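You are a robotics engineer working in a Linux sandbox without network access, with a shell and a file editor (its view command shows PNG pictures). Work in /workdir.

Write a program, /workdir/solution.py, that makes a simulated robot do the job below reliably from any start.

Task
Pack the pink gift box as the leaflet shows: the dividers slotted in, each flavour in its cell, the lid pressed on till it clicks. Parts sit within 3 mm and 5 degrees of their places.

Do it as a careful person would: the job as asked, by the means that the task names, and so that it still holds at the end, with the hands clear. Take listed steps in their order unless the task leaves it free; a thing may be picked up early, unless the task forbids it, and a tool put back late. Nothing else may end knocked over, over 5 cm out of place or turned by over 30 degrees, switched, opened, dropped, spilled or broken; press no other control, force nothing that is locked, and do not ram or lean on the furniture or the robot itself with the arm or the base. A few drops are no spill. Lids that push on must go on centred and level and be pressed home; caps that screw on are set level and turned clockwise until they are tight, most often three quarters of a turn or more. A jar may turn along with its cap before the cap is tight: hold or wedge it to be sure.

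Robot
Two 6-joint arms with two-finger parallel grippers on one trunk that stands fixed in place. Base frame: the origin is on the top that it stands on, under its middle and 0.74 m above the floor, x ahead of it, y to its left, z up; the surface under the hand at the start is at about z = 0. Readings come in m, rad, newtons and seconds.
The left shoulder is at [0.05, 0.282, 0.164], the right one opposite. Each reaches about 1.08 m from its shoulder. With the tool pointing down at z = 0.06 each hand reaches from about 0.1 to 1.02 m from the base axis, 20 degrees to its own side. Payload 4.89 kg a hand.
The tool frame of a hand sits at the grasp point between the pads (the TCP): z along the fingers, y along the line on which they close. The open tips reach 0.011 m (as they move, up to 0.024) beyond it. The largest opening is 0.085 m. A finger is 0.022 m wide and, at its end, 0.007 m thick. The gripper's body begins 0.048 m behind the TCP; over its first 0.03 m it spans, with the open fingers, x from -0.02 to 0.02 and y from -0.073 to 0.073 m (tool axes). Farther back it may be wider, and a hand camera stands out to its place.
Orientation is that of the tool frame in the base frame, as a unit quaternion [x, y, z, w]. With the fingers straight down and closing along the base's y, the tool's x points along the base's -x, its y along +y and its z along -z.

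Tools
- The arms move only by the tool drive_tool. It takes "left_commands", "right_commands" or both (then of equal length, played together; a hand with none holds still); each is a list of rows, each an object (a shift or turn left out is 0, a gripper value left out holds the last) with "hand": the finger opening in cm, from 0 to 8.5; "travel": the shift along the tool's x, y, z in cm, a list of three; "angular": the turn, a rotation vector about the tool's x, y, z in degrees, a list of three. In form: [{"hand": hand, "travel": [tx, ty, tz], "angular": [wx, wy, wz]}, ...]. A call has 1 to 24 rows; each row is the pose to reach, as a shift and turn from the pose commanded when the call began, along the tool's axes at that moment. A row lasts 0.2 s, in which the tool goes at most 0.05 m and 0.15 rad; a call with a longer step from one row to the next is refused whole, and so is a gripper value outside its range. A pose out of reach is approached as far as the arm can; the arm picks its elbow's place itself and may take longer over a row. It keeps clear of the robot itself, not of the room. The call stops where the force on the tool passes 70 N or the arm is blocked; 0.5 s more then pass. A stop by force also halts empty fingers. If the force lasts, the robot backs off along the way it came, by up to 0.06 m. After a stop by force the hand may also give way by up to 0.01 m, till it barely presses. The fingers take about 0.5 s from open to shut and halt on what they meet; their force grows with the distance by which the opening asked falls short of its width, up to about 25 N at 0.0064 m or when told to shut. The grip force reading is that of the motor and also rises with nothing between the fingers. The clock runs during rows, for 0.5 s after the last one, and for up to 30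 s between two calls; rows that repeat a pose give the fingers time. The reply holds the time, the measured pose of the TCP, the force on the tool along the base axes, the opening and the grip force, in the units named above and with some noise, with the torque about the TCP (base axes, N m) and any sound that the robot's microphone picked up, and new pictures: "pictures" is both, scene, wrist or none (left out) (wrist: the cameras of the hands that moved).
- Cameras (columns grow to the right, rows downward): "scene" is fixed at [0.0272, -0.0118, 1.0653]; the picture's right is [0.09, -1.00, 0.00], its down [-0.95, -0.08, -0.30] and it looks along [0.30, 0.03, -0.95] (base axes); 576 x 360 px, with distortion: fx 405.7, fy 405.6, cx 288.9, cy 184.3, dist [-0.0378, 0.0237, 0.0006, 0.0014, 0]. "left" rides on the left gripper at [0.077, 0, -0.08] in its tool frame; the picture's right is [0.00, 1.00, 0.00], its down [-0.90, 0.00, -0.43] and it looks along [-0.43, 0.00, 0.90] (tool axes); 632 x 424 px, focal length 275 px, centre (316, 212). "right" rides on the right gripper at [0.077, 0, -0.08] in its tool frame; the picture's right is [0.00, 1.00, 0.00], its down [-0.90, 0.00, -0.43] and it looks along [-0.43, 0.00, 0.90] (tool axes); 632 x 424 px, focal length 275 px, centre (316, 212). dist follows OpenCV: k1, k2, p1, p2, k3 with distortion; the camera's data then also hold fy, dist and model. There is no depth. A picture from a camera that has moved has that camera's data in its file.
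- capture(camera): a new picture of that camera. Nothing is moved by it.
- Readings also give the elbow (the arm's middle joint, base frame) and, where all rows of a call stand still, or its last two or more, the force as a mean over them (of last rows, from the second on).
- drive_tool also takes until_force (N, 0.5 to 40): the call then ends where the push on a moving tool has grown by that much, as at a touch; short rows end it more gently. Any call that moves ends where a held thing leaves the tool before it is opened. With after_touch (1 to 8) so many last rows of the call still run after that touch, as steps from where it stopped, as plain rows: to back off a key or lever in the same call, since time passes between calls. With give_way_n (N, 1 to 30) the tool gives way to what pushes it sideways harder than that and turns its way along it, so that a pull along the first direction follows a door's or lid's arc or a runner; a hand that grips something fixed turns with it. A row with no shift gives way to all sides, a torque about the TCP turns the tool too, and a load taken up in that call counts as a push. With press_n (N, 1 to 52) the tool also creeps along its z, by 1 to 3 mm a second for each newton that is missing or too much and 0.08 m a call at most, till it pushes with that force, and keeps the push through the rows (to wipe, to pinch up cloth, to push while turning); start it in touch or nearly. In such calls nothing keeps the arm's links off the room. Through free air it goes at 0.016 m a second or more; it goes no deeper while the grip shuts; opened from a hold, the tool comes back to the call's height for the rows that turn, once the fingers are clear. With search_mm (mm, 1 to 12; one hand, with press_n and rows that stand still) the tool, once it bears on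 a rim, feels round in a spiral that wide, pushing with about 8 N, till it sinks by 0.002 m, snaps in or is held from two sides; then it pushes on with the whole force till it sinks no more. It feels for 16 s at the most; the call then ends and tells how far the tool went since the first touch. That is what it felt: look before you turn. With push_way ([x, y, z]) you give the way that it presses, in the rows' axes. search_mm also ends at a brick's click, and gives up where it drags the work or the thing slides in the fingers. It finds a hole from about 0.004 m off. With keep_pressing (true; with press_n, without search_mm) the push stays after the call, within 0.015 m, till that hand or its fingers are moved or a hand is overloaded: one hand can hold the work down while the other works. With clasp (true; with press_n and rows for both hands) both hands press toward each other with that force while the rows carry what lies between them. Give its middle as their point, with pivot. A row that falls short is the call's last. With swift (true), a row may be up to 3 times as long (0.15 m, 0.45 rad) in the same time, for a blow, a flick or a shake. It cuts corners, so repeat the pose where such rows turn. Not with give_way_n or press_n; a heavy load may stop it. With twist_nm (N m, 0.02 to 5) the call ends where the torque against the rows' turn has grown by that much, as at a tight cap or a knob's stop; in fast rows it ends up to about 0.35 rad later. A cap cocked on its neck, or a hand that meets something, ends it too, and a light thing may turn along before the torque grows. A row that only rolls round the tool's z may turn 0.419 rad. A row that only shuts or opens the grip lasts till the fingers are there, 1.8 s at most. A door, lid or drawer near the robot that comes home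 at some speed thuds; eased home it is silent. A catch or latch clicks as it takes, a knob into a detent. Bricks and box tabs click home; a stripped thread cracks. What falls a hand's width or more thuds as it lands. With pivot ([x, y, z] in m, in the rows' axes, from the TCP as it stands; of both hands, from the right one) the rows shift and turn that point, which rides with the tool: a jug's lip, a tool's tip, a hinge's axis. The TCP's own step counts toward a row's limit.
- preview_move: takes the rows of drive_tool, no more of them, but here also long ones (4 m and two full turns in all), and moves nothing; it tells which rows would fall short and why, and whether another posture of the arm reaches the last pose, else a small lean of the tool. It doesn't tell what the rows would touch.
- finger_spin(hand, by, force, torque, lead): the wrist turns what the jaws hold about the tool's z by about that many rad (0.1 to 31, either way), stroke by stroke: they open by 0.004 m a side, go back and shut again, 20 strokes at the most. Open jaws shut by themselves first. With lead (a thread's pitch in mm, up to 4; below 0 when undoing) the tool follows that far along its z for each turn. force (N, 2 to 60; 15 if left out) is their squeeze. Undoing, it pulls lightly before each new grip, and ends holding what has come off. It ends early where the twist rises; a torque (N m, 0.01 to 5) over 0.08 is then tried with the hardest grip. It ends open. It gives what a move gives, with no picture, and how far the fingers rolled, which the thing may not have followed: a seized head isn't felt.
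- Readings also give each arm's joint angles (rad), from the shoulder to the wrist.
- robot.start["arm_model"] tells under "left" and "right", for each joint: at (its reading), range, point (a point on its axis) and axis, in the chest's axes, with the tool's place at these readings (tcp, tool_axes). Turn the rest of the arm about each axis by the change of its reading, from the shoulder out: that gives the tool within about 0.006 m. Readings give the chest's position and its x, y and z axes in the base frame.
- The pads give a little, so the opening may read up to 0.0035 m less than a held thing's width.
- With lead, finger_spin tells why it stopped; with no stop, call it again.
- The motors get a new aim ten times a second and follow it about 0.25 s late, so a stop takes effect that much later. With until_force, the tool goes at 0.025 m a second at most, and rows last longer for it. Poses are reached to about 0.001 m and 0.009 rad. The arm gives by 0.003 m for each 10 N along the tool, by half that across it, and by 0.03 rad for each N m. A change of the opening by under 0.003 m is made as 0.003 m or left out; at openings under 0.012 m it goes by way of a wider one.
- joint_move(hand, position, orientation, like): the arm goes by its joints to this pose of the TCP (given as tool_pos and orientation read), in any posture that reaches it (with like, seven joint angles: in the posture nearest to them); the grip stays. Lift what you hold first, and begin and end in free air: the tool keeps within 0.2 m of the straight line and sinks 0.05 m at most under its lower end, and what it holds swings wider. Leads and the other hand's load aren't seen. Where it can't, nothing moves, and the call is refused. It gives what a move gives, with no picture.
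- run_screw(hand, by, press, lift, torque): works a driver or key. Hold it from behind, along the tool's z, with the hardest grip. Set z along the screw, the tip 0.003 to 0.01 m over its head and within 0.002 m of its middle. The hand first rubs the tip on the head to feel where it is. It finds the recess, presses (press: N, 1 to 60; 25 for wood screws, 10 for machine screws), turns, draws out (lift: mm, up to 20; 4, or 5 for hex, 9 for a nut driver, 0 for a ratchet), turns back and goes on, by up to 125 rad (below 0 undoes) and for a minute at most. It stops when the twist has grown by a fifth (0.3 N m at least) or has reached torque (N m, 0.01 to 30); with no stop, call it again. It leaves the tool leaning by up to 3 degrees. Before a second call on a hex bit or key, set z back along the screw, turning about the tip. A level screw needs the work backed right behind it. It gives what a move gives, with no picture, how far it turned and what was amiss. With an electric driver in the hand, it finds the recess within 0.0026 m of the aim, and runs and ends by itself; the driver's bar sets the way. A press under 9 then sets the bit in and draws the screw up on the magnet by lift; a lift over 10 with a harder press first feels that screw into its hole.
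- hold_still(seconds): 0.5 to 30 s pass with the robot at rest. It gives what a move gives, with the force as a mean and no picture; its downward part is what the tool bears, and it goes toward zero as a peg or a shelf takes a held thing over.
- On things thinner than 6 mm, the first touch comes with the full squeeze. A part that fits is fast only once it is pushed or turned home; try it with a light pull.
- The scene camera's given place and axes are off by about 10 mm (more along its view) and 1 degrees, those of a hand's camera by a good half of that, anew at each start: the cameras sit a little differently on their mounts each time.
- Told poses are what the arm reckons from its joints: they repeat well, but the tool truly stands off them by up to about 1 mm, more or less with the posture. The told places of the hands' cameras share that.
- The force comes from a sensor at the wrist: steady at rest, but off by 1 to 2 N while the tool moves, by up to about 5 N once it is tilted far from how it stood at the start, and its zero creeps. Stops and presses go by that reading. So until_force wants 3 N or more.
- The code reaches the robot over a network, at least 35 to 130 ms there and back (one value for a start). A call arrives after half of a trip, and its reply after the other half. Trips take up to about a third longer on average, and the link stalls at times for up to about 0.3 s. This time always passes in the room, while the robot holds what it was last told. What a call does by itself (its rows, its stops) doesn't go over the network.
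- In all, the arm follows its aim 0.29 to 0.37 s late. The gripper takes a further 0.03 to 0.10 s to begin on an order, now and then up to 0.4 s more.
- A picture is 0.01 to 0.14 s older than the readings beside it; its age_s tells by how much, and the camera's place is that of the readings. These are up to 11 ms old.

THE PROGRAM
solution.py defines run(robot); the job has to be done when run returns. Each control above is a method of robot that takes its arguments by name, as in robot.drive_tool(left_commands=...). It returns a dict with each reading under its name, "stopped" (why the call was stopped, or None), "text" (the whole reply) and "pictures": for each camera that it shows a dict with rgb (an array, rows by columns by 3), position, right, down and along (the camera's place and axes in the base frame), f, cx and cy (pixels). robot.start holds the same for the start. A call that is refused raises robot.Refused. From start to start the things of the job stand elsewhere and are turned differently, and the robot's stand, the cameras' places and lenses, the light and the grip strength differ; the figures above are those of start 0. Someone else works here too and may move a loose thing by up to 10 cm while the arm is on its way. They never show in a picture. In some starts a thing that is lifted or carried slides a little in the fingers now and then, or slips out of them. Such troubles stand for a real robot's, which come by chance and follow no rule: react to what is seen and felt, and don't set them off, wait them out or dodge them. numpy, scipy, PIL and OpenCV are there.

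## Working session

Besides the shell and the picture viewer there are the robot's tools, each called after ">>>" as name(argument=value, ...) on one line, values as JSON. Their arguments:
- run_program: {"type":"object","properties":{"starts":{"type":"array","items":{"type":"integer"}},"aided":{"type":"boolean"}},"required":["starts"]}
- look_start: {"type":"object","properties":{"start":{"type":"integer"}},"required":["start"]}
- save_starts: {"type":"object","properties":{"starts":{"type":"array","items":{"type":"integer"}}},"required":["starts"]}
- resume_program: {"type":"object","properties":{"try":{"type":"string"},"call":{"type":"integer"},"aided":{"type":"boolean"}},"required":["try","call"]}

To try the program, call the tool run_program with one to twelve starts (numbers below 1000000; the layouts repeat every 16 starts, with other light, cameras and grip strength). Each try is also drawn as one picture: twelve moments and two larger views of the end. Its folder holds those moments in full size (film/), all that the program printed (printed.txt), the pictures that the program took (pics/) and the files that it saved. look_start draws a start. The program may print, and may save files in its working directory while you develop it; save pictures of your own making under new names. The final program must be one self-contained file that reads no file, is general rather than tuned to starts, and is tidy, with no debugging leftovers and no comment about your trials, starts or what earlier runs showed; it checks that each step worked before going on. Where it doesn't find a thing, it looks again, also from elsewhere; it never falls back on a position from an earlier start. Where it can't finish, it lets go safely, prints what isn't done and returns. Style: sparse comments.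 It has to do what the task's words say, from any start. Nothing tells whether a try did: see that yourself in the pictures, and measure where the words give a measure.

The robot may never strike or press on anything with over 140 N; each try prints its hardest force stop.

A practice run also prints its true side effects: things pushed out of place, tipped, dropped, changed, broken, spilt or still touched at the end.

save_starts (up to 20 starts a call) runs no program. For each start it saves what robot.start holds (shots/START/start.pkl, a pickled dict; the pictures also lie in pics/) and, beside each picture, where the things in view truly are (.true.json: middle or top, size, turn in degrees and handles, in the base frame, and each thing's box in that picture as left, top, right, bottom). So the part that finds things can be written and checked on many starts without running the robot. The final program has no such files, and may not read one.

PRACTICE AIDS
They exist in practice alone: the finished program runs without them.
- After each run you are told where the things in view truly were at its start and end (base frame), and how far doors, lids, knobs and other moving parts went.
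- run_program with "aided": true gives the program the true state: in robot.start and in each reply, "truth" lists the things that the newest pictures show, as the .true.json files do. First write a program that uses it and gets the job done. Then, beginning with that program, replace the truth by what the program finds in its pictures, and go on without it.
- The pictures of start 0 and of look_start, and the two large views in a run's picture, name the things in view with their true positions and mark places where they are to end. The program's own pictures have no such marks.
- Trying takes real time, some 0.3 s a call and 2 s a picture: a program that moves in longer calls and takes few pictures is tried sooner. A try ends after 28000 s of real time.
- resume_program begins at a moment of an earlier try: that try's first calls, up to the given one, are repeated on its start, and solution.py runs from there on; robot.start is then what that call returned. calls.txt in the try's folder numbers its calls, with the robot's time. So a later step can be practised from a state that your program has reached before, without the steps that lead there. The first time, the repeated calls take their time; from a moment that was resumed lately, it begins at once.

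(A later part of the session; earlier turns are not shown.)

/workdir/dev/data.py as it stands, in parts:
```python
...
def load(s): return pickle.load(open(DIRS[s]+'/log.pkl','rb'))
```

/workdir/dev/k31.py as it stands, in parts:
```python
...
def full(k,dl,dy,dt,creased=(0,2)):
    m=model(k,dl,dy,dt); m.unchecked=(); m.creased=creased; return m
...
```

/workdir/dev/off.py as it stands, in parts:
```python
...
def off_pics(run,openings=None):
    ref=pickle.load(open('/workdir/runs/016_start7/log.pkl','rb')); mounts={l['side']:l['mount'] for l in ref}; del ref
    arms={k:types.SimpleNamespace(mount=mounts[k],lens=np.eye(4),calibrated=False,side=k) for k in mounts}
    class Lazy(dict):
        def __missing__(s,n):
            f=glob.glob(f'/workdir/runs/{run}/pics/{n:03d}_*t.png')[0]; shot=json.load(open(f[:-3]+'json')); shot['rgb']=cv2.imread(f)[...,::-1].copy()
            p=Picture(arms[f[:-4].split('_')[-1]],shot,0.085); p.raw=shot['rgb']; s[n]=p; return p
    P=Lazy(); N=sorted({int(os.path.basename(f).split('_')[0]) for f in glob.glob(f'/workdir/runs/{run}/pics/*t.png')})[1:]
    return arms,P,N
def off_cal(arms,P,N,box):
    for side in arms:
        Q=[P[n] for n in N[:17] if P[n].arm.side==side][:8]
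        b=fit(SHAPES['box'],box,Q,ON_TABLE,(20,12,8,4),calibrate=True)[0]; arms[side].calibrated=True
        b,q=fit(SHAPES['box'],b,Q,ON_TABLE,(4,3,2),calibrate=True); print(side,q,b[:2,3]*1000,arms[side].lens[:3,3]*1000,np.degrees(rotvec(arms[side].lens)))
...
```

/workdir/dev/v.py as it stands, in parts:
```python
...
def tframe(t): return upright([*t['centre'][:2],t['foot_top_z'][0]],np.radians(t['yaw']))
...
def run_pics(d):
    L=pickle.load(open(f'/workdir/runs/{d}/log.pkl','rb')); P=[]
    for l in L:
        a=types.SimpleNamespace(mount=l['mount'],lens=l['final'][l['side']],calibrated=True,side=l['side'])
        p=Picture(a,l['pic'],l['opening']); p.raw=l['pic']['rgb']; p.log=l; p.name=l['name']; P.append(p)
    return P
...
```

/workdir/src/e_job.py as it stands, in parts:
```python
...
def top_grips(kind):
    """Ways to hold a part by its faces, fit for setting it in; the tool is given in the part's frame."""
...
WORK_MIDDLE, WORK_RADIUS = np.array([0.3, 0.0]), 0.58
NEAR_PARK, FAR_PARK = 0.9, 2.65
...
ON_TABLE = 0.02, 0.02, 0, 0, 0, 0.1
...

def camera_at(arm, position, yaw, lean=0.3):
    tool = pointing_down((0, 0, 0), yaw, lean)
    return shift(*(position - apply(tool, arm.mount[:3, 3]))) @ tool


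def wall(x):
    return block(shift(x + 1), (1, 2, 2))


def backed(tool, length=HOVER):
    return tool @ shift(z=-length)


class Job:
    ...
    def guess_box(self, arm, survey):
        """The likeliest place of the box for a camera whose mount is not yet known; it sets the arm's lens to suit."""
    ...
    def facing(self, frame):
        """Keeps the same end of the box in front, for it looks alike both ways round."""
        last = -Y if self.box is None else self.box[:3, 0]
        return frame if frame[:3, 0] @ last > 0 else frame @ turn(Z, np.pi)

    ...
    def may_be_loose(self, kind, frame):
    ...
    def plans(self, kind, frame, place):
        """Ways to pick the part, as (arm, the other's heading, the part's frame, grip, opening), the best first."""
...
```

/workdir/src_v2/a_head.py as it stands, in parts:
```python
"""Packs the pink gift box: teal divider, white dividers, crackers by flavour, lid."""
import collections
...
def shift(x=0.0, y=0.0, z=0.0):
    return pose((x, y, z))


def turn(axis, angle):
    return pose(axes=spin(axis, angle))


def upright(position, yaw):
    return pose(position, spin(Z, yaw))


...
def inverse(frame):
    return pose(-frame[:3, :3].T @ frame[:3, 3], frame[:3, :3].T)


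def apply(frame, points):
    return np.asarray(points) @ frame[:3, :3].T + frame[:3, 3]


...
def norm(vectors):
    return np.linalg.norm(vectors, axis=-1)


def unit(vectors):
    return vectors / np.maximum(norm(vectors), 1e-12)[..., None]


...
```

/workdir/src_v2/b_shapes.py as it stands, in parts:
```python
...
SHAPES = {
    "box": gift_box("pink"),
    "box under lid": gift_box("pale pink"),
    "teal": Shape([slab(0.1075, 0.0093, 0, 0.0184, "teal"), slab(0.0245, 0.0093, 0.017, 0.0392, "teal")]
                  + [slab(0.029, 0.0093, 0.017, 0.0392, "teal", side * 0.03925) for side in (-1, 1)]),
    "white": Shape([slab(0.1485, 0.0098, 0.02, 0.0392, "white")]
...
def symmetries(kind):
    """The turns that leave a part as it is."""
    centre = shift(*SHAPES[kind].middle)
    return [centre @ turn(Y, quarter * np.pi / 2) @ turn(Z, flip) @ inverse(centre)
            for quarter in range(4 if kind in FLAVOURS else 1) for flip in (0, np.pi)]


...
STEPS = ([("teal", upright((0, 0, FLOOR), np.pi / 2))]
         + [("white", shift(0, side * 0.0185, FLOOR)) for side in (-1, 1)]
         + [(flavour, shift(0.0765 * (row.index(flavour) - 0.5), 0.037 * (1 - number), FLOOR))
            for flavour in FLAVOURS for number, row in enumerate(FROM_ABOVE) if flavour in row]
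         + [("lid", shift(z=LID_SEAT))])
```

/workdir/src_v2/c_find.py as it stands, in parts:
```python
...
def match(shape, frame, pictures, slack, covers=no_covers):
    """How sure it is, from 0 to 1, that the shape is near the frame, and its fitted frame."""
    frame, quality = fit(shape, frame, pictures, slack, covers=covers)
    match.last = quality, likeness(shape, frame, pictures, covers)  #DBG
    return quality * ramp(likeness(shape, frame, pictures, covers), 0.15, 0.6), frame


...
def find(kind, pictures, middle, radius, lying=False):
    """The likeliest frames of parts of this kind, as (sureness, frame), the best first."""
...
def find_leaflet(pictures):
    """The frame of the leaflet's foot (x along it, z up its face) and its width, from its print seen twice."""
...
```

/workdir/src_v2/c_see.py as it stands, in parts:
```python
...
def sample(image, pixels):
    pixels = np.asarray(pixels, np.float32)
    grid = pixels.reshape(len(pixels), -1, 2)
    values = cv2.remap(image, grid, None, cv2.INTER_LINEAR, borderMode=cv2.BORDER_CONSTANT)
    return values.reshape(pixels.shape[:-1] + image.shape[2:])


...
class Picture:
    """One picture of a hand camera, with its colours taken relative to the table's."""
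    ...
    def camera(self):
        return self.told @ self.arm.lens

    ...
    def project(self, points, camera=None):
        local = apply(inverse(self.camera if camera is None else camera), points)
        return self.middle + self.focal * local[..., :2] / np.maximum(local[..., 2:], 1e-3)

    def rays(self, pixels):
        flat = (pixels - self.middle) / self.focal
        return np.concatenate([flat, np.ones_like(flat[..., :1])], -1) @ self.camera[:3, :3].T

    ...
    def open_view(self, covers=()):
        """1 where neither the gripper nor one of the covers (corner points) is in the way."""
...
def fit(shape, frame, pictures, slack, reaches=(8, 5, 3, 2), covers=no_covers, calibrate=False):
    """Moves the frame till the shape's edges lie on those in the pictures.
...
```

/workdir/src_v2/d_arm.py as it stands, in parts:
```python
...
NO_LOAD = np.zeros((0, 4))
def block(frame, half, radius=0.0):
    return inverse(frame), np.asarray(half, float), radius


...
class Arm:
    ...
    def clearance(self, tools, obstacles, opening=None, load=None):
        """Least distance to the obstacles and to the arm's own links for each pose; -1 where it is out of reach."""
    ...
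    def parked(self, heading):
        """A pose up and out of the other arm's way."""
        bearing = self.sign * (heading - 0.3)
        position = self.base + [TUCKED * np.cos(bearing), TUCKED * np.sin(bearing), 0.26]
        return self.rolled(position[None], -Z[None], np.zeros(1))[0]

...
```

```bash
cd /workdir/dev && cat > k61.py <<'EOF'
from off import *
class FakeRobot:
    class Refused(Exception): pass
    def __init__(s,start): s.start=start
start=pickle.load(open('/workdir/shots/12/start.pkl','rb'))
run='032_start76'
arms,P,N=off_pics(run)
job=Job(FakeRobot(start))
Q=[P[n] for n in N[:16]]
ov=[]
for side,sv,cl in (('left',Q[:4],Q[4:8]),('right',Q[8:12],Q[12:16])):
    a=arms[side]
    box=job.guess_box(a,sv)
    l=find_leaflet(ov+sv); print(side,l[0][:3,3]*1000,l[0][:3,0],l[0][:3,2],l[1],find_leaflet.last)
    foot,width=l
    job.behind=[block(foot @ shift(0, 0.05, 0.155), (max(0.43 - width / 2, 0.22), 0.055, 0.16)), wall(foot[0, 3] + 0.19)]
    box=fit(SHAPES['box'],box,sv+cl,ON_TABLE,(16,8,4),calibrate=True)[0]; a.calibrated=True
    box=fit(SHAPES['box'],box,sv+cl,ON_TABLE,(4,3,2),calibrate=True)[0]
    job.box=job.facing(box); ov+=sv
l=find_leaflet(ov); print('after',l[0][:3,3]*1000,l[0][:3,0],l[0][:3,2],l[1],find_leaflet.last)
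found=find('lid',ov,WORK_MIDDLE,WORK_RADIUS)
fr=found[0][1]; print(found[0][0],fr[:3,3], job.may_be_loose('lid',fr))
job.packed={i:s for i,s in enumerate(STEPS[:-1])}
job.kind='lid'
for a in job.arms: a.aim=a.parked(NEAR_PARK)
pl=job.plans('lid',fr,STEPS[-1][1]); print(len(pl))
for p in pl[:8]: print(p[0].side,p[1],p[3].cost,p[4])
for arm in job.arms:
  for same,grip in itertools.product(symmetries('lid'),top_grips('lid')):
    tool=fr@same@grip.tool
    print(arm.side,round(grip.cost,3),[np.round(arm.clearance([tool,backed(tool)],[o],grip.width+0.008,NO_LOAD)*1000) for o in job.behind])
EOF
python k61.py; python - <<'EOF'
import json,glob
for s in range(16):
    T=json.load(open(glob.glob(f'/workdir/shots/{s}/pics/*scene.true.json')[0]))
    T=T if isinstance(T,list) else T.get('things',T)
    for t in T:
        if 'leaflet' in str(t.get('name')) or 'clear' in str(t.get('name')): print(s,{k:v for k,v in t.items() if k not in('box',)})
EOF
```

```text
left [443.56  68.45   0.  ] [-0.01 -1.    0.  ] [ 0.47 -0.    0.88] 0.3763226346106797 (92, np.int64(64), 129)
right [426.05  21.57   0.  ] [ 0.01 -1.    0.  ] [0.48 0.   0.88] 0.30801234325233695 (225, np.int64(187), 796)
after [427.02  32.53  -0.  ] [ 0. -1.  0.] [0.48 0.   0.87] 0.3252434482763388 (252, np.int64(204), 862)
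0.73330766 [ 0.49 -0.29  0.  ] True
0
right 0.0 [array([-23.,   9.]), array([24., 24.])]
right 0.006 [array([-9., 19.]), array([47., 62.])]
right 0.006 [array([-17., -11.]), array([  4., -11.])]
right 0.012 [array([-4., 21.]), array([72., 90.])]
right 0.012 [array([-10.,  -0.]), array([-25., -55.])]
right 0.0 [array([-23.,   9.]), array([72., 72.])]
right 0.006 [array([-17., -11.]), array([22.,  7.])]
right 0.006 [array([-9., 19.]), array([95., 95.])]
right 0.012 [array([-10.,  -0.]), array([-25., -55.])]
right 0.012 [array([-4., 21.]), array([91., 90.])]
left 0.0 [array([-23.,   9.]), array([24., 24.])]
left 0.006 [array([-9., 19.]), array([47., 62.])]
left 0.006 [array([  -17., -1000.]), array([   -9., -1000.])]
left 0.012 [array([-4., 21.]), array([72., 86.])]
left 0.012 [array([-1000., -1000.]), array([-1000., -1000.])]
left 0.0 [array([-23.,   9.]), array([37., 37.])]
left 0.006 [array([  -17., -1000.]), array([   -9., -1000.])]
left 0.006 [array([-9., 19.]), array([80., 93.])]
left 0.012 [array([-1000., -1000.]), array([-1000., -1000.])]
left 0.012 [array([-4., 21.]), array([87., 86.])]
0 {'name': 'clear gift box lid', 'centre': [0.459, -0.288, 0.032], 'size': [0.163, 0.122, 0.063], 'yaw': 65.0, 'tilt': 0, 'foot_top_z': [0.0, 0.063]}
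0 {'name': 'gift box leaflet', 'centre': [0.61, 0.053, 0.133], 'size': [0.42, 0.193, 0.265], 'yaw': -91.0, 'tilt': 0, 'foot_top_z': [0.0, 0.265]}
1 {'name': 'clear gift box lid', 'centre': [0.402, -0.205, 0.032], 'size': [0.163, 0.122, 0.063], 'yaw': -99.0, 'tilt': 0, 'foot_top_z': [0.0, 0.063]}
1 {'name': 'gift box leaflet', 'centre': [0.617, 0.014, 0.133], 'size': [0.42, 0.193, 0.265], 'yaw': -89.0, 'tilt': 0, 'foot_top_z': [0.0, 0.265]}
2 {'name': 'clear gift box lid', 'centre': [0.495, -0.411, 0.032], 'size': [0.163, 0.122, 0.063], 'yaw': 16.0, 'tilt': 0, 'foot_top_z': [0.0, 0.063]}
2 {'name': 'gift box leaflet', 'centre': [0.619, -0.098, 0.133], 'size': [0.42, 0.193, 0.265], 'yaw': -89.0, 'tilt': 0, 'foot_top_z': [0.0, 0.265]}
3 {'name': 'clear gift box lid', 'centre': [0.452, -0.279, 0.032], 'size': [0.163, 0.122, 0.063], 'yaw': -169.0, 'tilt': 0, 'foot_top_z': [0.0, 0.063]}
3 {'name': 'gift box leaflet', 'centre': [0.574, 0.03, 0.133], 'size': [0.42, 0.193, 0.265], 'yaw': -90.0, 'tilt': 0, 'foot_top_z': [0.0, 0.265]}
4 {'name': 'clear gift box lid', 'centre': [0.419, -0.32, 0.032], 'size': [0.163, 0.122, 0.063], 'yaw': 88.0, 'tilt': 0, 'foot_top_z': [0.0, 0.063]}
4 {'name': 'gift box leaflet', 'centre': [0.609, -0.09, 0.133], 'size': [0.42, 0.193, 0.265], 'yaw': -90.0, 'tilt': 0, 'foot_top_z': [0.0, 0.265]}
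5 {'name': 'clear gift box lid', 'centre': [0.436, -0.219, 0.032], 'size': [0.163, 0.122, 0.063], 'yaw': -92.0, 'tilt': 0, 'foot_top_z': [0.0, 0.063]}
5 {'name': 'gift box leaflet', 'centre': [0.616, 0.068, 0.133], 'size': [0.42, 0.193, 0.265], 'yaw': -90.0, 'tilt': 0, 'foot_top_z': [0.0, 0.265]}
6 {'name': 'clear gift box lid', 'centre': [0.499, -0.345, 0.032], 'size': [0.163, 0.122, 0.063], 'yaw': 100.0, 'tilt': 0, 'foot_top_z': [0.0, 0.063]}
6 {'name': 'gift box leaflet', 'centre': [0.584, -0.021, 0.133], 'size': [0.42, 0.193, 0.265], 'yaw': -94.0, 'tilt': 0, 'foot_top_z': [0.0, 0.265]}
7 {'name': 'clear gift box lid', 'centre': [0.435, -0.295, 0.032], 'size': [0.163, 0.122, 0.063], 'yaw': -90.0, 'tilt': 0, 'foot_top_z': [0.0, 0.063]}
7 {'name': 'gift box leaflet', 'centre': [0.61, -0.058, 0.133], 'size': [0.42, 0.193, 0.265], 'yaw': -90.0, 'tilt': 0, 'foot_top_z': [0.0, 0.265]}
8 {'name': 'clear gift box lid', 'centre': [0.43, -0.27, 0.032], 'size': [0.163, 0.122, 0.063], 'yaw': -83.0, 'tilt': 0, 'foot_top_z': [0.0, 0.063]}
8 {'name': 'gift box leaflet', 'centre': [0.624, -0.02, 0.133], 'size': [0.42, 0.193, 0.265], 'yaw': -90.0, 'tilt': 0, 'foot_top_z': [0.0, 0.265]}
9 {'name': 'clear gift box lid', 'centre': [0.519, -0.323, 0.032], 'size': [0.163, 0.122, 0.063], 'yaw': -2.0, 'tilt': 0, 'foot_top_z': [0.0, 0.063]}
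9 {'name': 'gift box leaflet', 'centre': [0.601, 0.011, 0.133], 'size': [0.42, 0.193, 0.265], 'yaw': -89.0, 'tilt': 0, 'foot_top_z': [0.0, 0.265]}
10 {'name': 'clear gift box lid', 'centre': [0.426, -0.045, 0.032], 'size': [0.163, 0.122, 0.063], 'yaw': 93.0, 'tilt': 0, 'foot_top_z': [0.0, 0.063]}
10 {'name': 'gift box leaflet', 'centre': [0.614, 0.174, 0.133], 'size': [0.42, 0.193, 0.265], 'yaw': -90.0, 'tilt': 0, 'foot_top_z': [0.0, 0.265]}
11 {'name': 'clear gift box lid', 'centre': [0.512, -0.34, 0.032], 'size': [0.163, 0.122, 0.063], 'yaw': -11.0, 'tilt': 0, 'foot_top_z': [0.0, 0.063]}
11 {'name': 'gift box leaflet', 'centre': [0.62, -0.033, 0.133], 'size': [0.42, 0.193, 0.265], 'yaw': -89.0, 'tilt': 0, 'foot_top_z': [0.0, 0.265]}
12 {'name': 'clear gift box lid', 'centre': [0.491, -0.295, 0.032], 'size': [0.163, 0.122, 0.063], 'yaw': 162.0, 'tilt': 0, 'foot_top_z': [0.0, 0.063]}
12 {'name': 'gift box leaflet', 'centre': [0.539, 0.061, 0.133], 'size': [0.42, 0.193, 0.265], 'yaw': -90.0, 'tilt': 0, 'foot_top_z': [0.0, 0.265]}
13 {'name': 'clear gift box lid', 'centre': [0.425, -0.277, 0.032], 'size': [0.163, 0.122, 0.063], 'yaw': -98.0, 'tilt': 0, 'foot_top_z': [0.0, 0.063]}
13 {'name': 'gift box leaflet', 'centre': [0.615, -0.103, 0.133], 'size': [0.42, 0.193, 0.265], 'yaw': -89.0, 'tilt': 0, 'foot_top_z': [0.0, 0.265]}
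14 {'name': 'clear gift box lid', 'centre': [0.445, -0.253, 0.032], 'size': [0.163, 0.122, 0.063], 'yaw': -95.0, 'tilt': 0, 'foot_top_z': [0.0, 0.063]}
14 {'name': 'gift box leaflet', 'centre': [0.624, -0.02, 0.133], 'size': [0.42, 0.193, 0.265], 'yaw': -90.0, 'tilt': 0, 'foot_top_z': [0.0, 0.265]}
15 {'name': 'clear gift box lid', 'centre': [0.393, -0.189, 0.032], 'size': [0.163, 0.122, 0.063], 'yaw': -93.0, 'tilt': 0, 'foot_top_z': [0.0, 0.063]}
15 {'name': 'gift box leaflet', 'centre': [0.574, 0.03, 0.133], 'size': [0.42, 0.193, 0.265], 'yaw': -90.0, 'tilt': 0, 'foot_top_z': [0.0, 0.265]}
```

```bash
cd /workdir; ls -la runs/*/log.pkl | awk '{print $5/1e6, $9}' | tail -90 | column -c 200; df -h /workdir | tail -1
```

```text
/dev/vda        252G   12G   70G  15% /bash: column: command not found
```

View /workdir/shots/12/pics/000_scene.png

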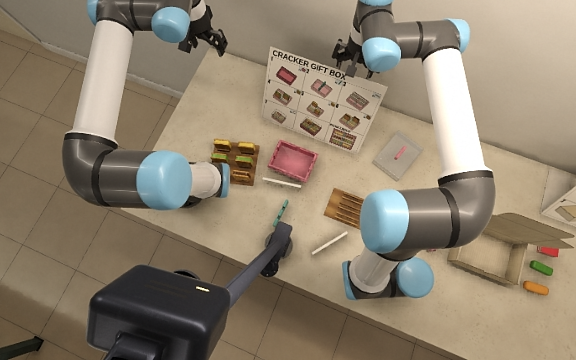

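```bash
cd /workdir/dev && mkdir -p /tmp/leaf && cat > k62.py <<'EOF'
from off import *
import re
def truth(s):
    T=json.load(open(glob.glob(f'/workdir/shots/{s%16}/pics/*scene.true.json')[0])); T=T if isinstance(T,list) else T.get('things',T)
    return T
for d in sorted(os.listdir('/workdir/runs')):
    n,s=map(int,re.match(r'(\d+)_start(\d+)',d).groups())
    if n<16 or n in (27,28,29,30,31) or os.path.exists(f'/tmp/leaf/{d}.pkl'): continue
    try:
        if os.path.exists(f'/workdir/runs/{d}/log.pkl'):
            L=pickle.load(open(f'/workdir/runs/{d}/log.pkl','rb'))
            L=[l for l in L[:40] if l['name'] in('<listcomp>','views','calibrate')][:16]
            out=[dict(side=l['side'],mount=l['mount'],lens=l['final'][l['side']],pic=l['pic'],opening=l['opening']) for l in L]
        else:
            arms,P,N=off_pics(d)
            b=[t for t in truth(s) if 'pink gift' in t['name']]
            if not b: print('no box',d); continue
            with contextlib.redirect_stdout(io.StringIO()) as o: off_cal(arms,P,N,tframe(b[0]))
            out=[]
            for k in N[:16]:
                f=glob.glob(f'/workdir/runs/{d}/pics/{k:03d}_*t.png')[0]; shot=json.load(open(f[:-3]+'json')); shot['rgb']=P[k].raw
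                out.append(dict(side=P[k].arm.side,mount=P[k].arm.mount,lens=P[k].arm.lens,pic=shot,opening=0.085))
        pickle.dump(out,open(f'/tmp/leaf/{d}.pkl','wb')); print(d,''.join(o['side'][0]+('s' if o['pic']['position'][2]>0.38 else 'c') for o in out),flush=True)
    except Exception as e: print(d,'ERR',repr(e))
EOF
timeout 560 python k62.py
```

```text
016_start0 lslslslslclclclcrsrsrsrsrcrcrcrc
016_start11 lslslslslclclclcrsrsrsrsrcrcrcrc
016_start14 lslslslslclclclcrsrsrsrsrcrcrcrc
016_start2 lslslslslclclclcrsrsrsrsrcrcrcrc
016_start4 lslslslslclclclcrsrsrsrsrcrcrcrc
016_start5 lslslslslclclclcrsrsrsrsrcrcrcrc
016_start7 lslslslslclclclcrsrsrsrsrcrcrcrc
016_start9 lslslslslclclclcrsrsrsrsrcrcrcrc
017_start4 ERR IndexError('list index out of range')
018_start12 
018_start15 
018_start21 
018_start6 
019_start12 lslslslslclclclcrsrsrsrsrcrcrcrc
019_start15 lslslslslclclclcrsrsrsrsrcrcrcrc
019_start21 lslslslslclclclcrsrsrsrsrcrcrcrc
019_start6 lslslslslclclclcrsrsrsrsrcrcrcrc
020_start1 lslslslslclclclcrsrsrsrsrcrcrclc
020_start12 lslslslslclclclcrsrsrsrsrcrcrcrc
020_start15 lslslslslclclclcrsrsrsrsrcrcrcrc
020_start6 lslslslslclclclcrsrsrsrsrcrcrcrc
021_start12 lslslslslclclclcrsrsrsrsrcrcrcrc
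021_start15 lslslslslclclclcrsrsrsrsrcrcrcrc
021_start2 lslslslslclclclcrsrsrsrsrcrcrcrc
021_start6 lslslslslclclclcrsrsrsrsrcrcrcrc
022_start33 lslslslslclclclcrsrsrsrsrcrcrclc
022_start34 lslslslslclclclcrsrsrsrsrcrcrcrc
022_start36 lslslslslclclclcrsrsrsrsrcrcrcrc
022_start38 lslslslslclclclcrsrsrsrsrcrcrcrc
022_start39 lslslslslclclclcrsrsrsrsrcrcrcrc
022_start41 lslslslslclclclcrsrsrsrsrcrcrcrc
022_start44 lslslslslclclclcrsrsrsrsrcrcrcrc
022_start47 lslslslslclclclcrsrsrsrsrcrcrcrc
023_start33 lslslslslclclclcrsrsrsrsrcrcrclc
023_start36 lslslslslclclclcrsrsrsrsrcrcrcrc
023_start38 lslslslslclclclcrsrsrsrsrcrcrcrc
023_start39 lslslslslclclclcrsrsrsrsrcrcrcrc
024_start48 lslslslslclclclcrsrsrsrsrcrcrcrc
024_start49 lslslslslclclclcrsrsrsrsrcrcrc
024_start50 lslslslslclclclcrsrsrsrsrcrcrcrc
024_start51 lslslslslclclclcrsrsrsrsrcrcrcrc
024_start52 lslslslslclclclcrsrsrsrsrcrcrcrc
024_start53 lslslslslclclclcrsrsrsrsrcrcrcrc
024_start54 lslslslslclclclcrsrsrsrsrcrcrcrc
024_start55 lslslslslclclclcrsrsrsrsrcrcrcrc
024_start56 lslslslslclclclcrsrsrsrsrcrcrcrc
024_start57 lslslslslclclclcrsrsrsrsrcrcrcrc
024_start58 lslslslslclclclcrsrsrsrsrcrcrcrc
024_start59 lslslslslclclclcrsrsrsrsrcrcrcrc
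025_start60 lslslslslclclclcrsrsrsrsrcrcrcrc
025_start61 lslslslslclclclcrsrsrsrsrcrcrcrc
025_start62 lslslslslclclclcrsrsrsrsrcrcrcrc
025_start63 lslslslslclclclcrsrsrsrsrcrcrcrc
026_start64 lslslslslclclclcrsrsrsrsrcrcrcrc
026_start65 lslslslslclclclcrsrsrsrsrcrcrclc
026_start66 lslslslslclclclcrsrsrsrsrcrcrcrc
026_start67 lslslslslclclclcrsrsrsrsrcrcrcrc
026_start68 lslslslslclclclcrsrsrsrsrcrcrcrc
026_start69 lslslslslclclclcrsrsrsrsrcrcrcrc
026_start70 lslslslslclclclcrsrsrsrsrcrcrcrc
026_start71 lslslslslclclclcrsrsrsrsrcrcrcrc
026_start72 lslslslslclclclcrsrsrsrsrcrcrcrc
026_start73 lslslslslclclclcrsrsrsrsrcrcrcrc
026_start74 lslslslslclclclcrsrsrsrsrcrcrcrc
026_start75 lslslslslclclclcrsrsrsrsrcrcrcrc
032_start76 lslslslslclclclcrsrsrsrsrcrcrcrc
032_start77 lslslslslclclclcrsrsrsrsrcrcrcrc
032_start78 lslslslslclclclcrsrsrsrsrcrcrcrc
032_start79 lslslslslclclclcrsrsrsrsrcrcrcrc
032_start80 lslslslslclclclcrsrsrsrsrcrcrcrc
032_start81 lslslslslclclclcrsrsrsrsrcrcrclc
032_start82 lslslslslclclclcrsrsrsrsrcrcrcrc
032_start83 lslslslslclclclcrsrsrsrsrcrcrcrc
032_start84 lslslslslclclclcrsrsrsrsrcrcrcrc
032_start85 lslslslslclclclcrsrsrsrsrcrcrcrc
032_start86 lslslslslclclclcrsrsrsrsrcrcrcrc
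032_start87 lslslslslclclclcrsrsrsrsrcrcrcrc
```

```bash
cd /workdir/dev && rm /tmp/leaf/018* && cat > leaf.py <<'EOF'
from off import *
import re
def ltruth(s):
    T=json.load(open(glob.glob(f'/workdir/shots/{s%16}/pics/*scene.true.json')[0])); T=T if isinstance(T,list) else T.get('things',T)
    return T
def lload(d):
    L=pickle.load(open(f'/tmp/leaf/{d}.pkl','rb')); P=[]
    for l in L:
        a=types.SimpleNamespace(mount=l['mount'],lens=l['lens'],calibrated=True,side=l['side'])
        p=Picture(a,l['pic'],l['opening']); p.raw=l['pic']['rgb']; p.survey=l['pic']['position'][2]>0.38; P.append(p)
    s=int(d.split('start')[1]); t=[t for t in ltruth(s) if 'leaflet' in t['name']][0]
    c=upright([*t['centre'][:2],0],np.radians(t['yaw']))@shift(0,-0.0965,0)
    return P,c,s
RUNS=sorted(f[:-4] for f in os.listdir('/tmp/leaf'))
EOF
cat > k63.py <<'EOF'
from leaf import *
rows=[]
for d in ('032_start76','024_start58','026_start66','032_start77'):
    P,c,s=lload(d); S=[p for p in P if p.survey]
    foot,w=find_leaflet(S); print(d,(inverse(c)@foot)[:3,3]*1000,w,foot[:3,2])
    u,v=np.arange(-0.45,0.45,0.002),np.arange(0.33,-0.02,-0.002)
    pts=apply(foot,np.stack(np.broadcast_arrays(u,0.0,v[:,None]),-1))
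    ims=[(np.clip(sample(p.rgb,p.project(pts))*200,0,255)*sample(p.open_view(),p.project(pts))[...,None]).astype(np.uint8) for p in S]
    rows.append(np.vstack(ims))
cv2.imwrite('/tmp/a.png',np.hstack(rows)[...,::-1])
EOF
python k63.py
```

```text
032_start76 [ 28.56 -15.45   0.  ] 0.32541467040535377 [0.48 0.   0.87]
024_start58 [100.7   -4.93   0.  ] 0.2035826205609439 [0.49 0.02 0.87]
026_start66 [-24.04  -8.26   0.  ] 0.3527025266151356 [0.52 0.01 0.85]
032_start77 [-25.    -1.73   0.  ] 0.3559708777274569 [0.51 0.01 0.86]
```

View /tmp/a.png

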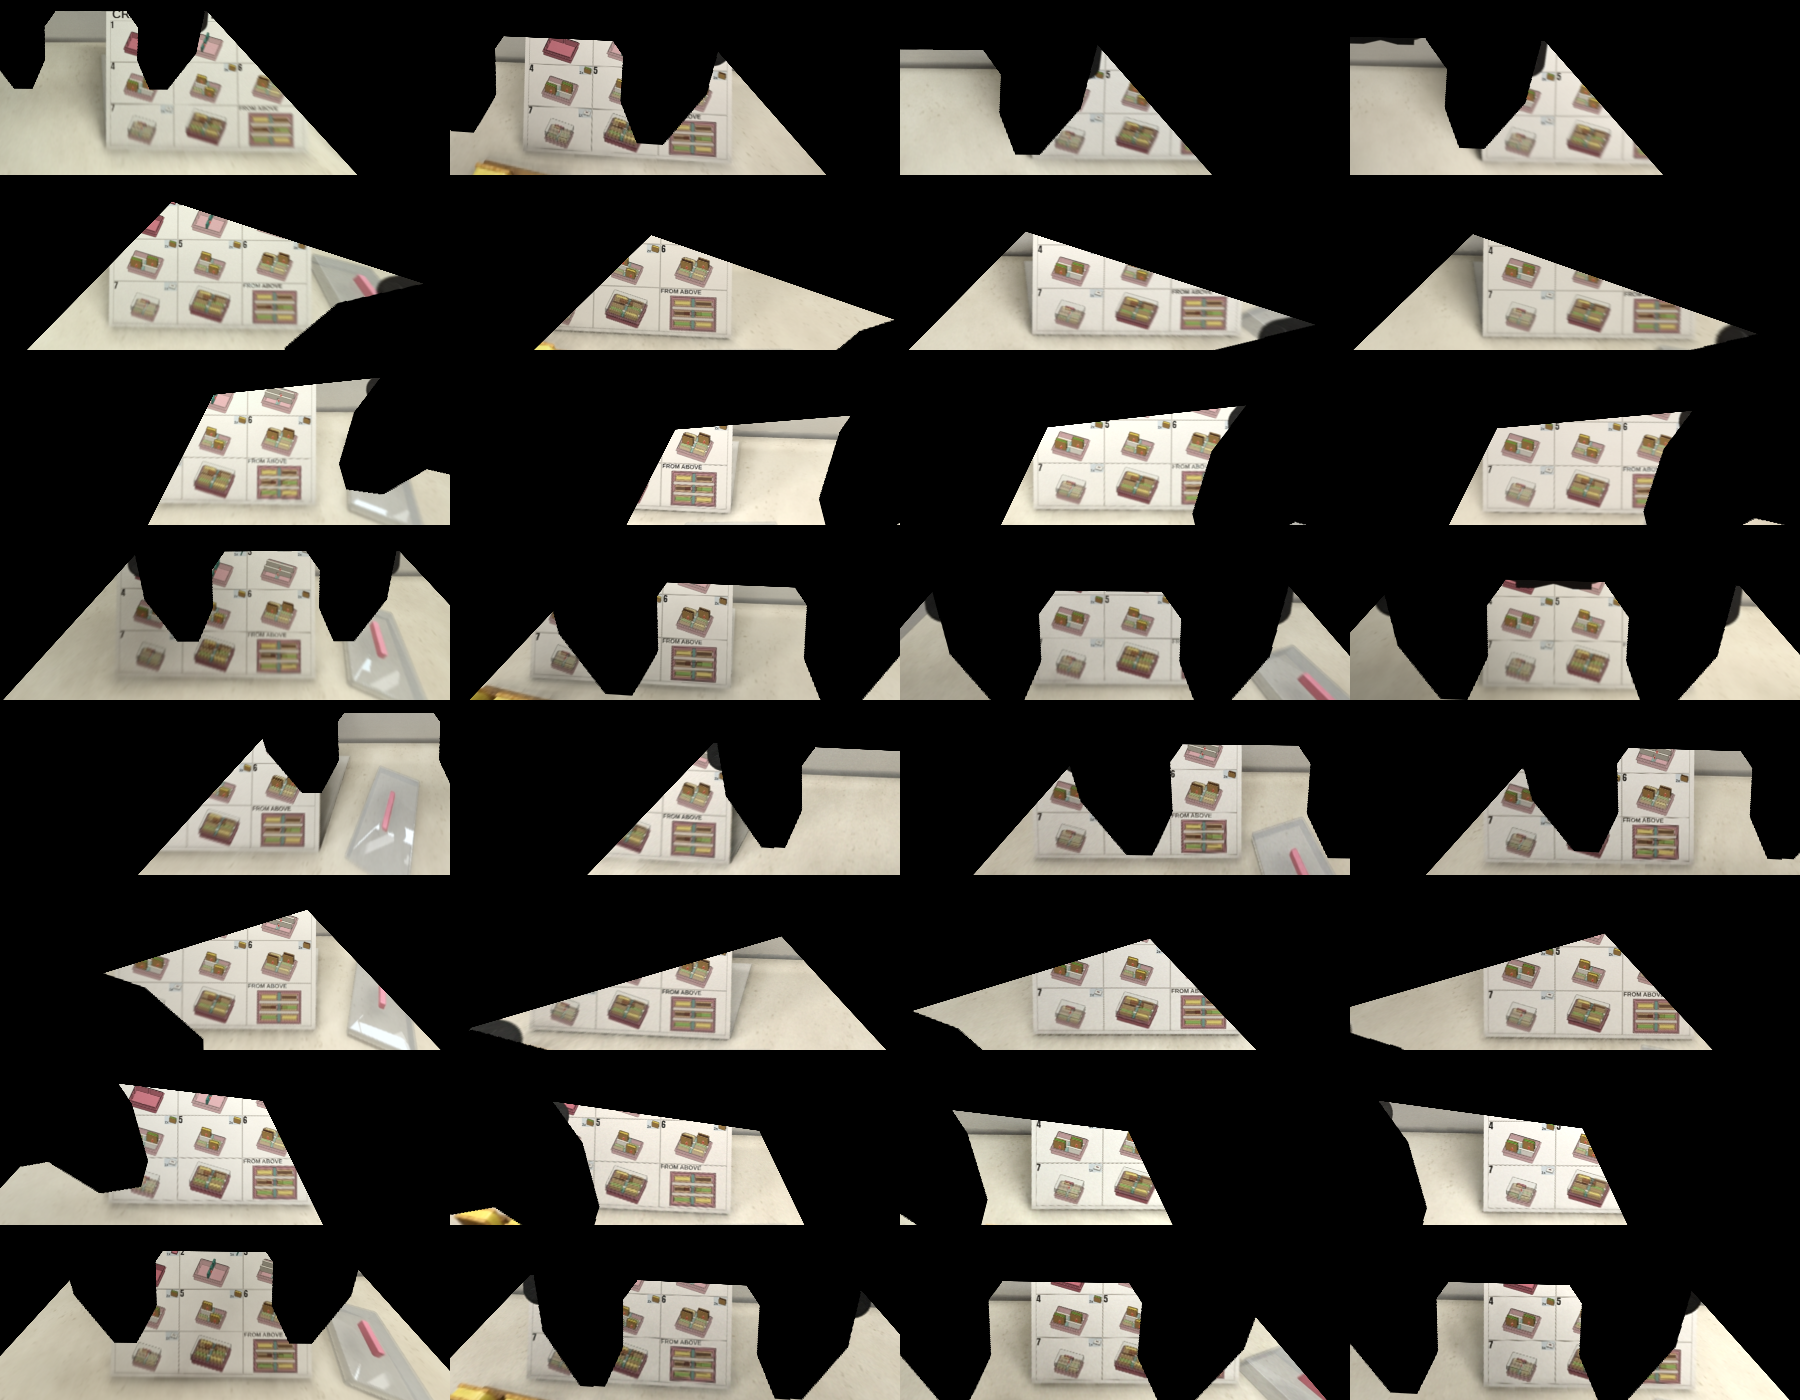

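```bash
cd /workdir/dev && cat > k64.py <<'EOF'
from leaf import *
def marks_of(pictures):
    finder, marks = cv2.SIFT_create(1200), []
    for i,picture in enumerate(pictures):
        grey = np.clip(picture.rgb.mean(2) * 190, 0, 255).astype(np.uint8)
        spots, traits = finder.detectAndCompute(grey, picture.open_view().astype(np.uint8))
        if len(spots) > 1:
            marks.append((picture.camera[:3, 3], unit(picture.rays(np.array([spot.pt for spot in spots]))), traits,i))
    out=[]
    for (eye_a, rays_a, traits_a,i), (eye_b, rays_b, traits_b,j) in itertools.combinations(marks, 2):
        pairs = np.array([(first.queryIdx, first.trainIdx) for first, second in cv2.BFMatcher().knnMatch(traits_a, traits_b, 2)
                          if first.distance < 0.8 * second.distance], int).reshape(-1, 2)
        a, b = rays_a[pairs[:, 0]], rays_b[pairs[:, 1]]
        across = np.cross(a, b)
        on_a, on_b = (eye + ray * (np.sum(np.cross(eye_b - eye_a, other) * across, 1) / (norm(across) ** 2 + 1e-9))[:, None]
                      for eye, ray, other in ((eye_a, a, b), (eye_b, b, a)))
        out.append(np.c_[on_a,norm(on_a-on_b),norm(across),np.full(len(a),i),np.full(len(a),j)])
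    return np.vstack(out)
R={}
for d in RUNS:
    P,c,s=lload(d); S=[p for p in P if p.survey][:8]
    R[d]=(marks_of(S),c)
pickle.dump(R,open('/tmp/leafpts.pkl','wb'))
EOF
time python k64.py; cat > k65.py <<'EOF'
from leaf import *
R=pickle.load(open('/tmp/leafpts.pkl','rb'))
for d in ('032_start76','025_start60','024_start58','026_start66'):
    M,c=R[d]; M=M[(M[:,3]<0.003)&(M[:,4]>0.12)&(M[:,2]>0.02)&(M[:,2]<0.28)]
    L=apply(inverse(c@turn(X,-np.radians(30))),M[:,:3]); k=(np.abs(L[:,1])<0.04)&(np.abs(L[:,0])<0.22)
    print(d)
    for i,j in itertools.combinations(range(8),2):
        q=k&(M[:,5]==i)&(M[:,6]==j)
        if q.sum()>8: print('  ',i,j,q.sum(),'angle %.2f'%np.median(M[q,4]),'off %.1f +- %.1f'%(np.median(L[q,1])*1000,L[q,1].std()*1000),'miss %.1f'%(np.median(M[q,3])*1000),'u %.0f %.0f'%(L[q,0].min()*1000,L[q,0].max()*1000))
EOF
python k65.py
```

```text
032_start76
   0 1 30 angle 0.33 off -0.9 +- 2.0 miss 0.4 u -197 178
   0 6 15 angle 0.50 off -4.5 +- 3.8 miss 2.0 u -130 136
   0 7 10 angle 0.49 off -4.8 +- 6.8 miss 1.1 u -141 143
   1 2 15 angle 0.54 off -2.5 +- 3.6 miss 0.4 u -37 165
   1 3 17 angle 0.50 off -3.0 +- 1.8 miss 0.5 u -152 179
   1 5 12 angle 0.71 off -6.7 +- 1.3 miss 0.5 u -104 137
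   1 6 122 angle 0.23 off -15.9 +- 3.2 miss 1.6 u -139 168
   1 7 69 angle 0.32 off -10.7 +- 2.9 miss 0.9 u -157 172
   2 3 49 angle 0.15 off -1.6 +- 3.3 miss 0.6 u -5 189
   2 4 18 angle 0.57 off -6.8 +- 1.9 miss 1.0 u 8 167
   2 5 117 angle 0.23 off -17.7 +- 2.8 miss 0.4 u -37 214
   2 6 14 angle 0.39 off 5.6 +- 5.2 miss 0.6 u -1 141
   2 7 21 angle 0.34 off 5.6 +- 1.7 miss 1.4 u -45 168
   3 5 34 angle 0.31 off -10.6 +- 2.4 miss 1.6 u -120 181
   3 7 33 angle 0.27 off 6.2 +- 3.7 miss 0.4 u -153 148
   4 5 18 angle 0.38 off -2.4 +- 2.1 miss 0.8 u -46 160
   5 6 13 angle 0.58 off -3.6 +- 4.3 miss 0.3 u -108 135
   5 7 13 angle 0.53 off -3.9 +- 1.0 miss 0.8 u -8 142
   6 7 92 angle 0.17 off 0.1 +- 4.5 miss 0.3 u -132 177
025_start60
   0 1 20 angle 0.31 off -0.2 +- 2.2 miss 0.5 u -206 175
   0 6 17 angle 0.54 off 0.1 +- 1.8 miss 0.4 u -158 176
   0 7 18 angle 0.50 off -0.6 +- 9.4 miss 0.6 u -195 177
   1 2 22 angle 0.56 off -1.6 +- 7.2 miss 0.7 u -45 161
   1 3 21 angle 0.49 off -2.8 +- 1.7 miss 0.5 u -160 172
   1 5 12 angle 0.73 off -2.0 +- 9.9 miss 0.6 u -197 171
   1 6 160 angle 0.24 off 0.4 +- 4.6 miss 0.3 u -163 177
   1 7 49 angle 0.29 off 0.3 +- 2.5 miss 0.6 u -197 178
   2 3 59 angle 0.17 off -0.5 +- 3.0 miss 0.8 u -47 191
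   2 4 22 angle 0.54 off -2.0 +- 1.3 miss 0.4 u -23 164
   2 5 138 angle 0.25 off -0.9 +- 3.6 miss 0.7 u -37 192
   2 6 31 angle 0.36 off -3.2 +- 6.7 miss 0.9 u -24 167
   2 7 17 angle 0.36 off -3.1 +- 3.6 miss 0.4 u -46 142
   3 4 12 angle 0.64 off -1.1 +- 3.0 miss 0.6 u 8 144
   3 5 48 angle 0.31 off 1.5 +- 2.0 miss 0.3 u -192 178
   3 6 26 angle 0.34 off -3.0 +- 3.1 miss 1.0 u -166 173
   3 7 52 angle 0.27 off -5.4 +- 2.2 miss 0.3 u -191 176
   4 5 34 angle 0.31 off -1.9 +- 1.4 miss 0.7 u -46 165
   5 6 12 angle 0.59 off -3.1 +- 8.0 miss 0.2 u 26 163
   5 7 11 angle 0.54 off -2.9 +- 8.8 miss 0.8 u -43 145
   6 7 85 angle 0.14 off 2.9 +- 3.5 miss 0.4 u -139 180
024_start58
   0 1 18 angle 0.32 off -0.4 +- 1.6 miss 0.6 u 123 200
   0 3 9 angle 0.72 off -1.7 +- 5.2 miss 0.8 u -121 171
   0 6 23 angle 0.51 off -2.4 +- 2.5 miss 2.1 u -62 200
   0 7 10 angle 0.52 off -1.5 +- 5.9 miss 1.8 u -5 172
   1 2 25 angle 0.53 off -1.9 +- 1.3 miss 0.4 u 76 184
   1 3 27 angle 0.50 off -2.4 +- 1.4 miss 0.4 u 74 200
   1 5 26 angle 0.67 off -4.3 +- 5.3 miss 1.7 u -9 178
   1 6 130 angle 0.21 off -9.6 +- 3.3 miss 1.5 u -33 198
   1 7 58 angle 0.29 off -7.5 +- 2.5 miss 0.6 u -4 198
   2 3 39 angle 0.13 off -2.9 +- 3.6 miss 0.5 u 78 177
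   2 4 31 angle 0.47 off -5.1 +- 2.8 miss 0.5 u 83 171
   2 5 66 angle 0.20 off -12.8 +- 2.2 miss 1.2 u 70 185
   2 6 20 angle 0.34 off 2.9 +- 4.3 miss 1.9 u 74 179
   2 7 20 angle 0.32 off 1.2 +- 6.0 miss 1.7 u 75 150
   3 5 37 angle 0.23 off -5.1 +- 5.4 miss 2.1 u -129 180
   3 6 27 angle 0.32 off 2.6 +- 2.1 miss 1.1 u 70 200
   3 7 60 angle 0.25 off 2.5 +- 6.9 miss 1.0 u -199 218
   4 5 24 angle 0.27 off -1.3 +- 1.5 miss 0.6 u -7 169
   5 6 15 angle 0.51 off -2.7 +- 4.5 miss 0.3 u -12 184
   5 7 13 angle 0.46 off -3.0 +- 4.7 miss 1.1 u 7 172
   6 7 79 angle 0.13 off 0.7 +- 5.5 miss 0.4 u -8 177
026_start66
   0 1 12 angle 0.27 off -2.6 +- 1.8 miss 0.3 u -126 32
   1 2 23 angle 0.49 off -3.1 +- 4.7 miss 0.6 u -196 135
   1 3 26 angle 0.45 off -3.0 +- 2.9 miss 0.7 u -166 37
   1 5 15 angle 0.64 off -5.5 +- 1.9 miss 0.8 u -142 123
   1 6 41 angle 0.19 off -17.2 +- 5.1 miss 0.4 u -206 -2
   1 7 40 angle 0.28 off -11.3 +- 4.4 miss 2.0 u -217 170
   2 3 43 angle 0.14 off -1.2 +- 3.2 miss 0.5 u -160 72
   2 4 29 angle 0.49 off -6.1 +- 1.5 miss 2.0 u -194 163
   2 5 98 angle 0.19 off -13.7 +- 4.2 miss 0.4 u -200 122
   2 6 11 angle 0.34 off 6.6 +- 1.4 miss 0.6 u -207 -3
   2 7 19 angle 0.31 off 8.9 +- 3.0 miss 0.4 u -210 0
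   3 5 11 angle 0.27 off -7.4 +- 3.3 miss 0.7 u -127 31
   3 6 13 angle 0.32 off 3.8 +- 2.8 miss 1.4 u -162 19
   3 7 32 angle 0.24 off 8.6 +- 4.2 miss 1.3 u -161 11
   4 5 12 angle 0.30 off -1.9 +- 1.9 miss 1.1 u -192 129
   5 6 19 angle 0.51 off -1.4 +- 3.5 miss 0.3 u -167 12
   5 7 14 angle 0.48 off 0.0 +- 2.8 miss 0.8 u -167 -3
   6 7 39 angle 0.15 off 1.7 +- 5.0 miss 1.2 u -207 -24
real	0m41.029s
user	0m51.289s
sys	0m1.877s
```

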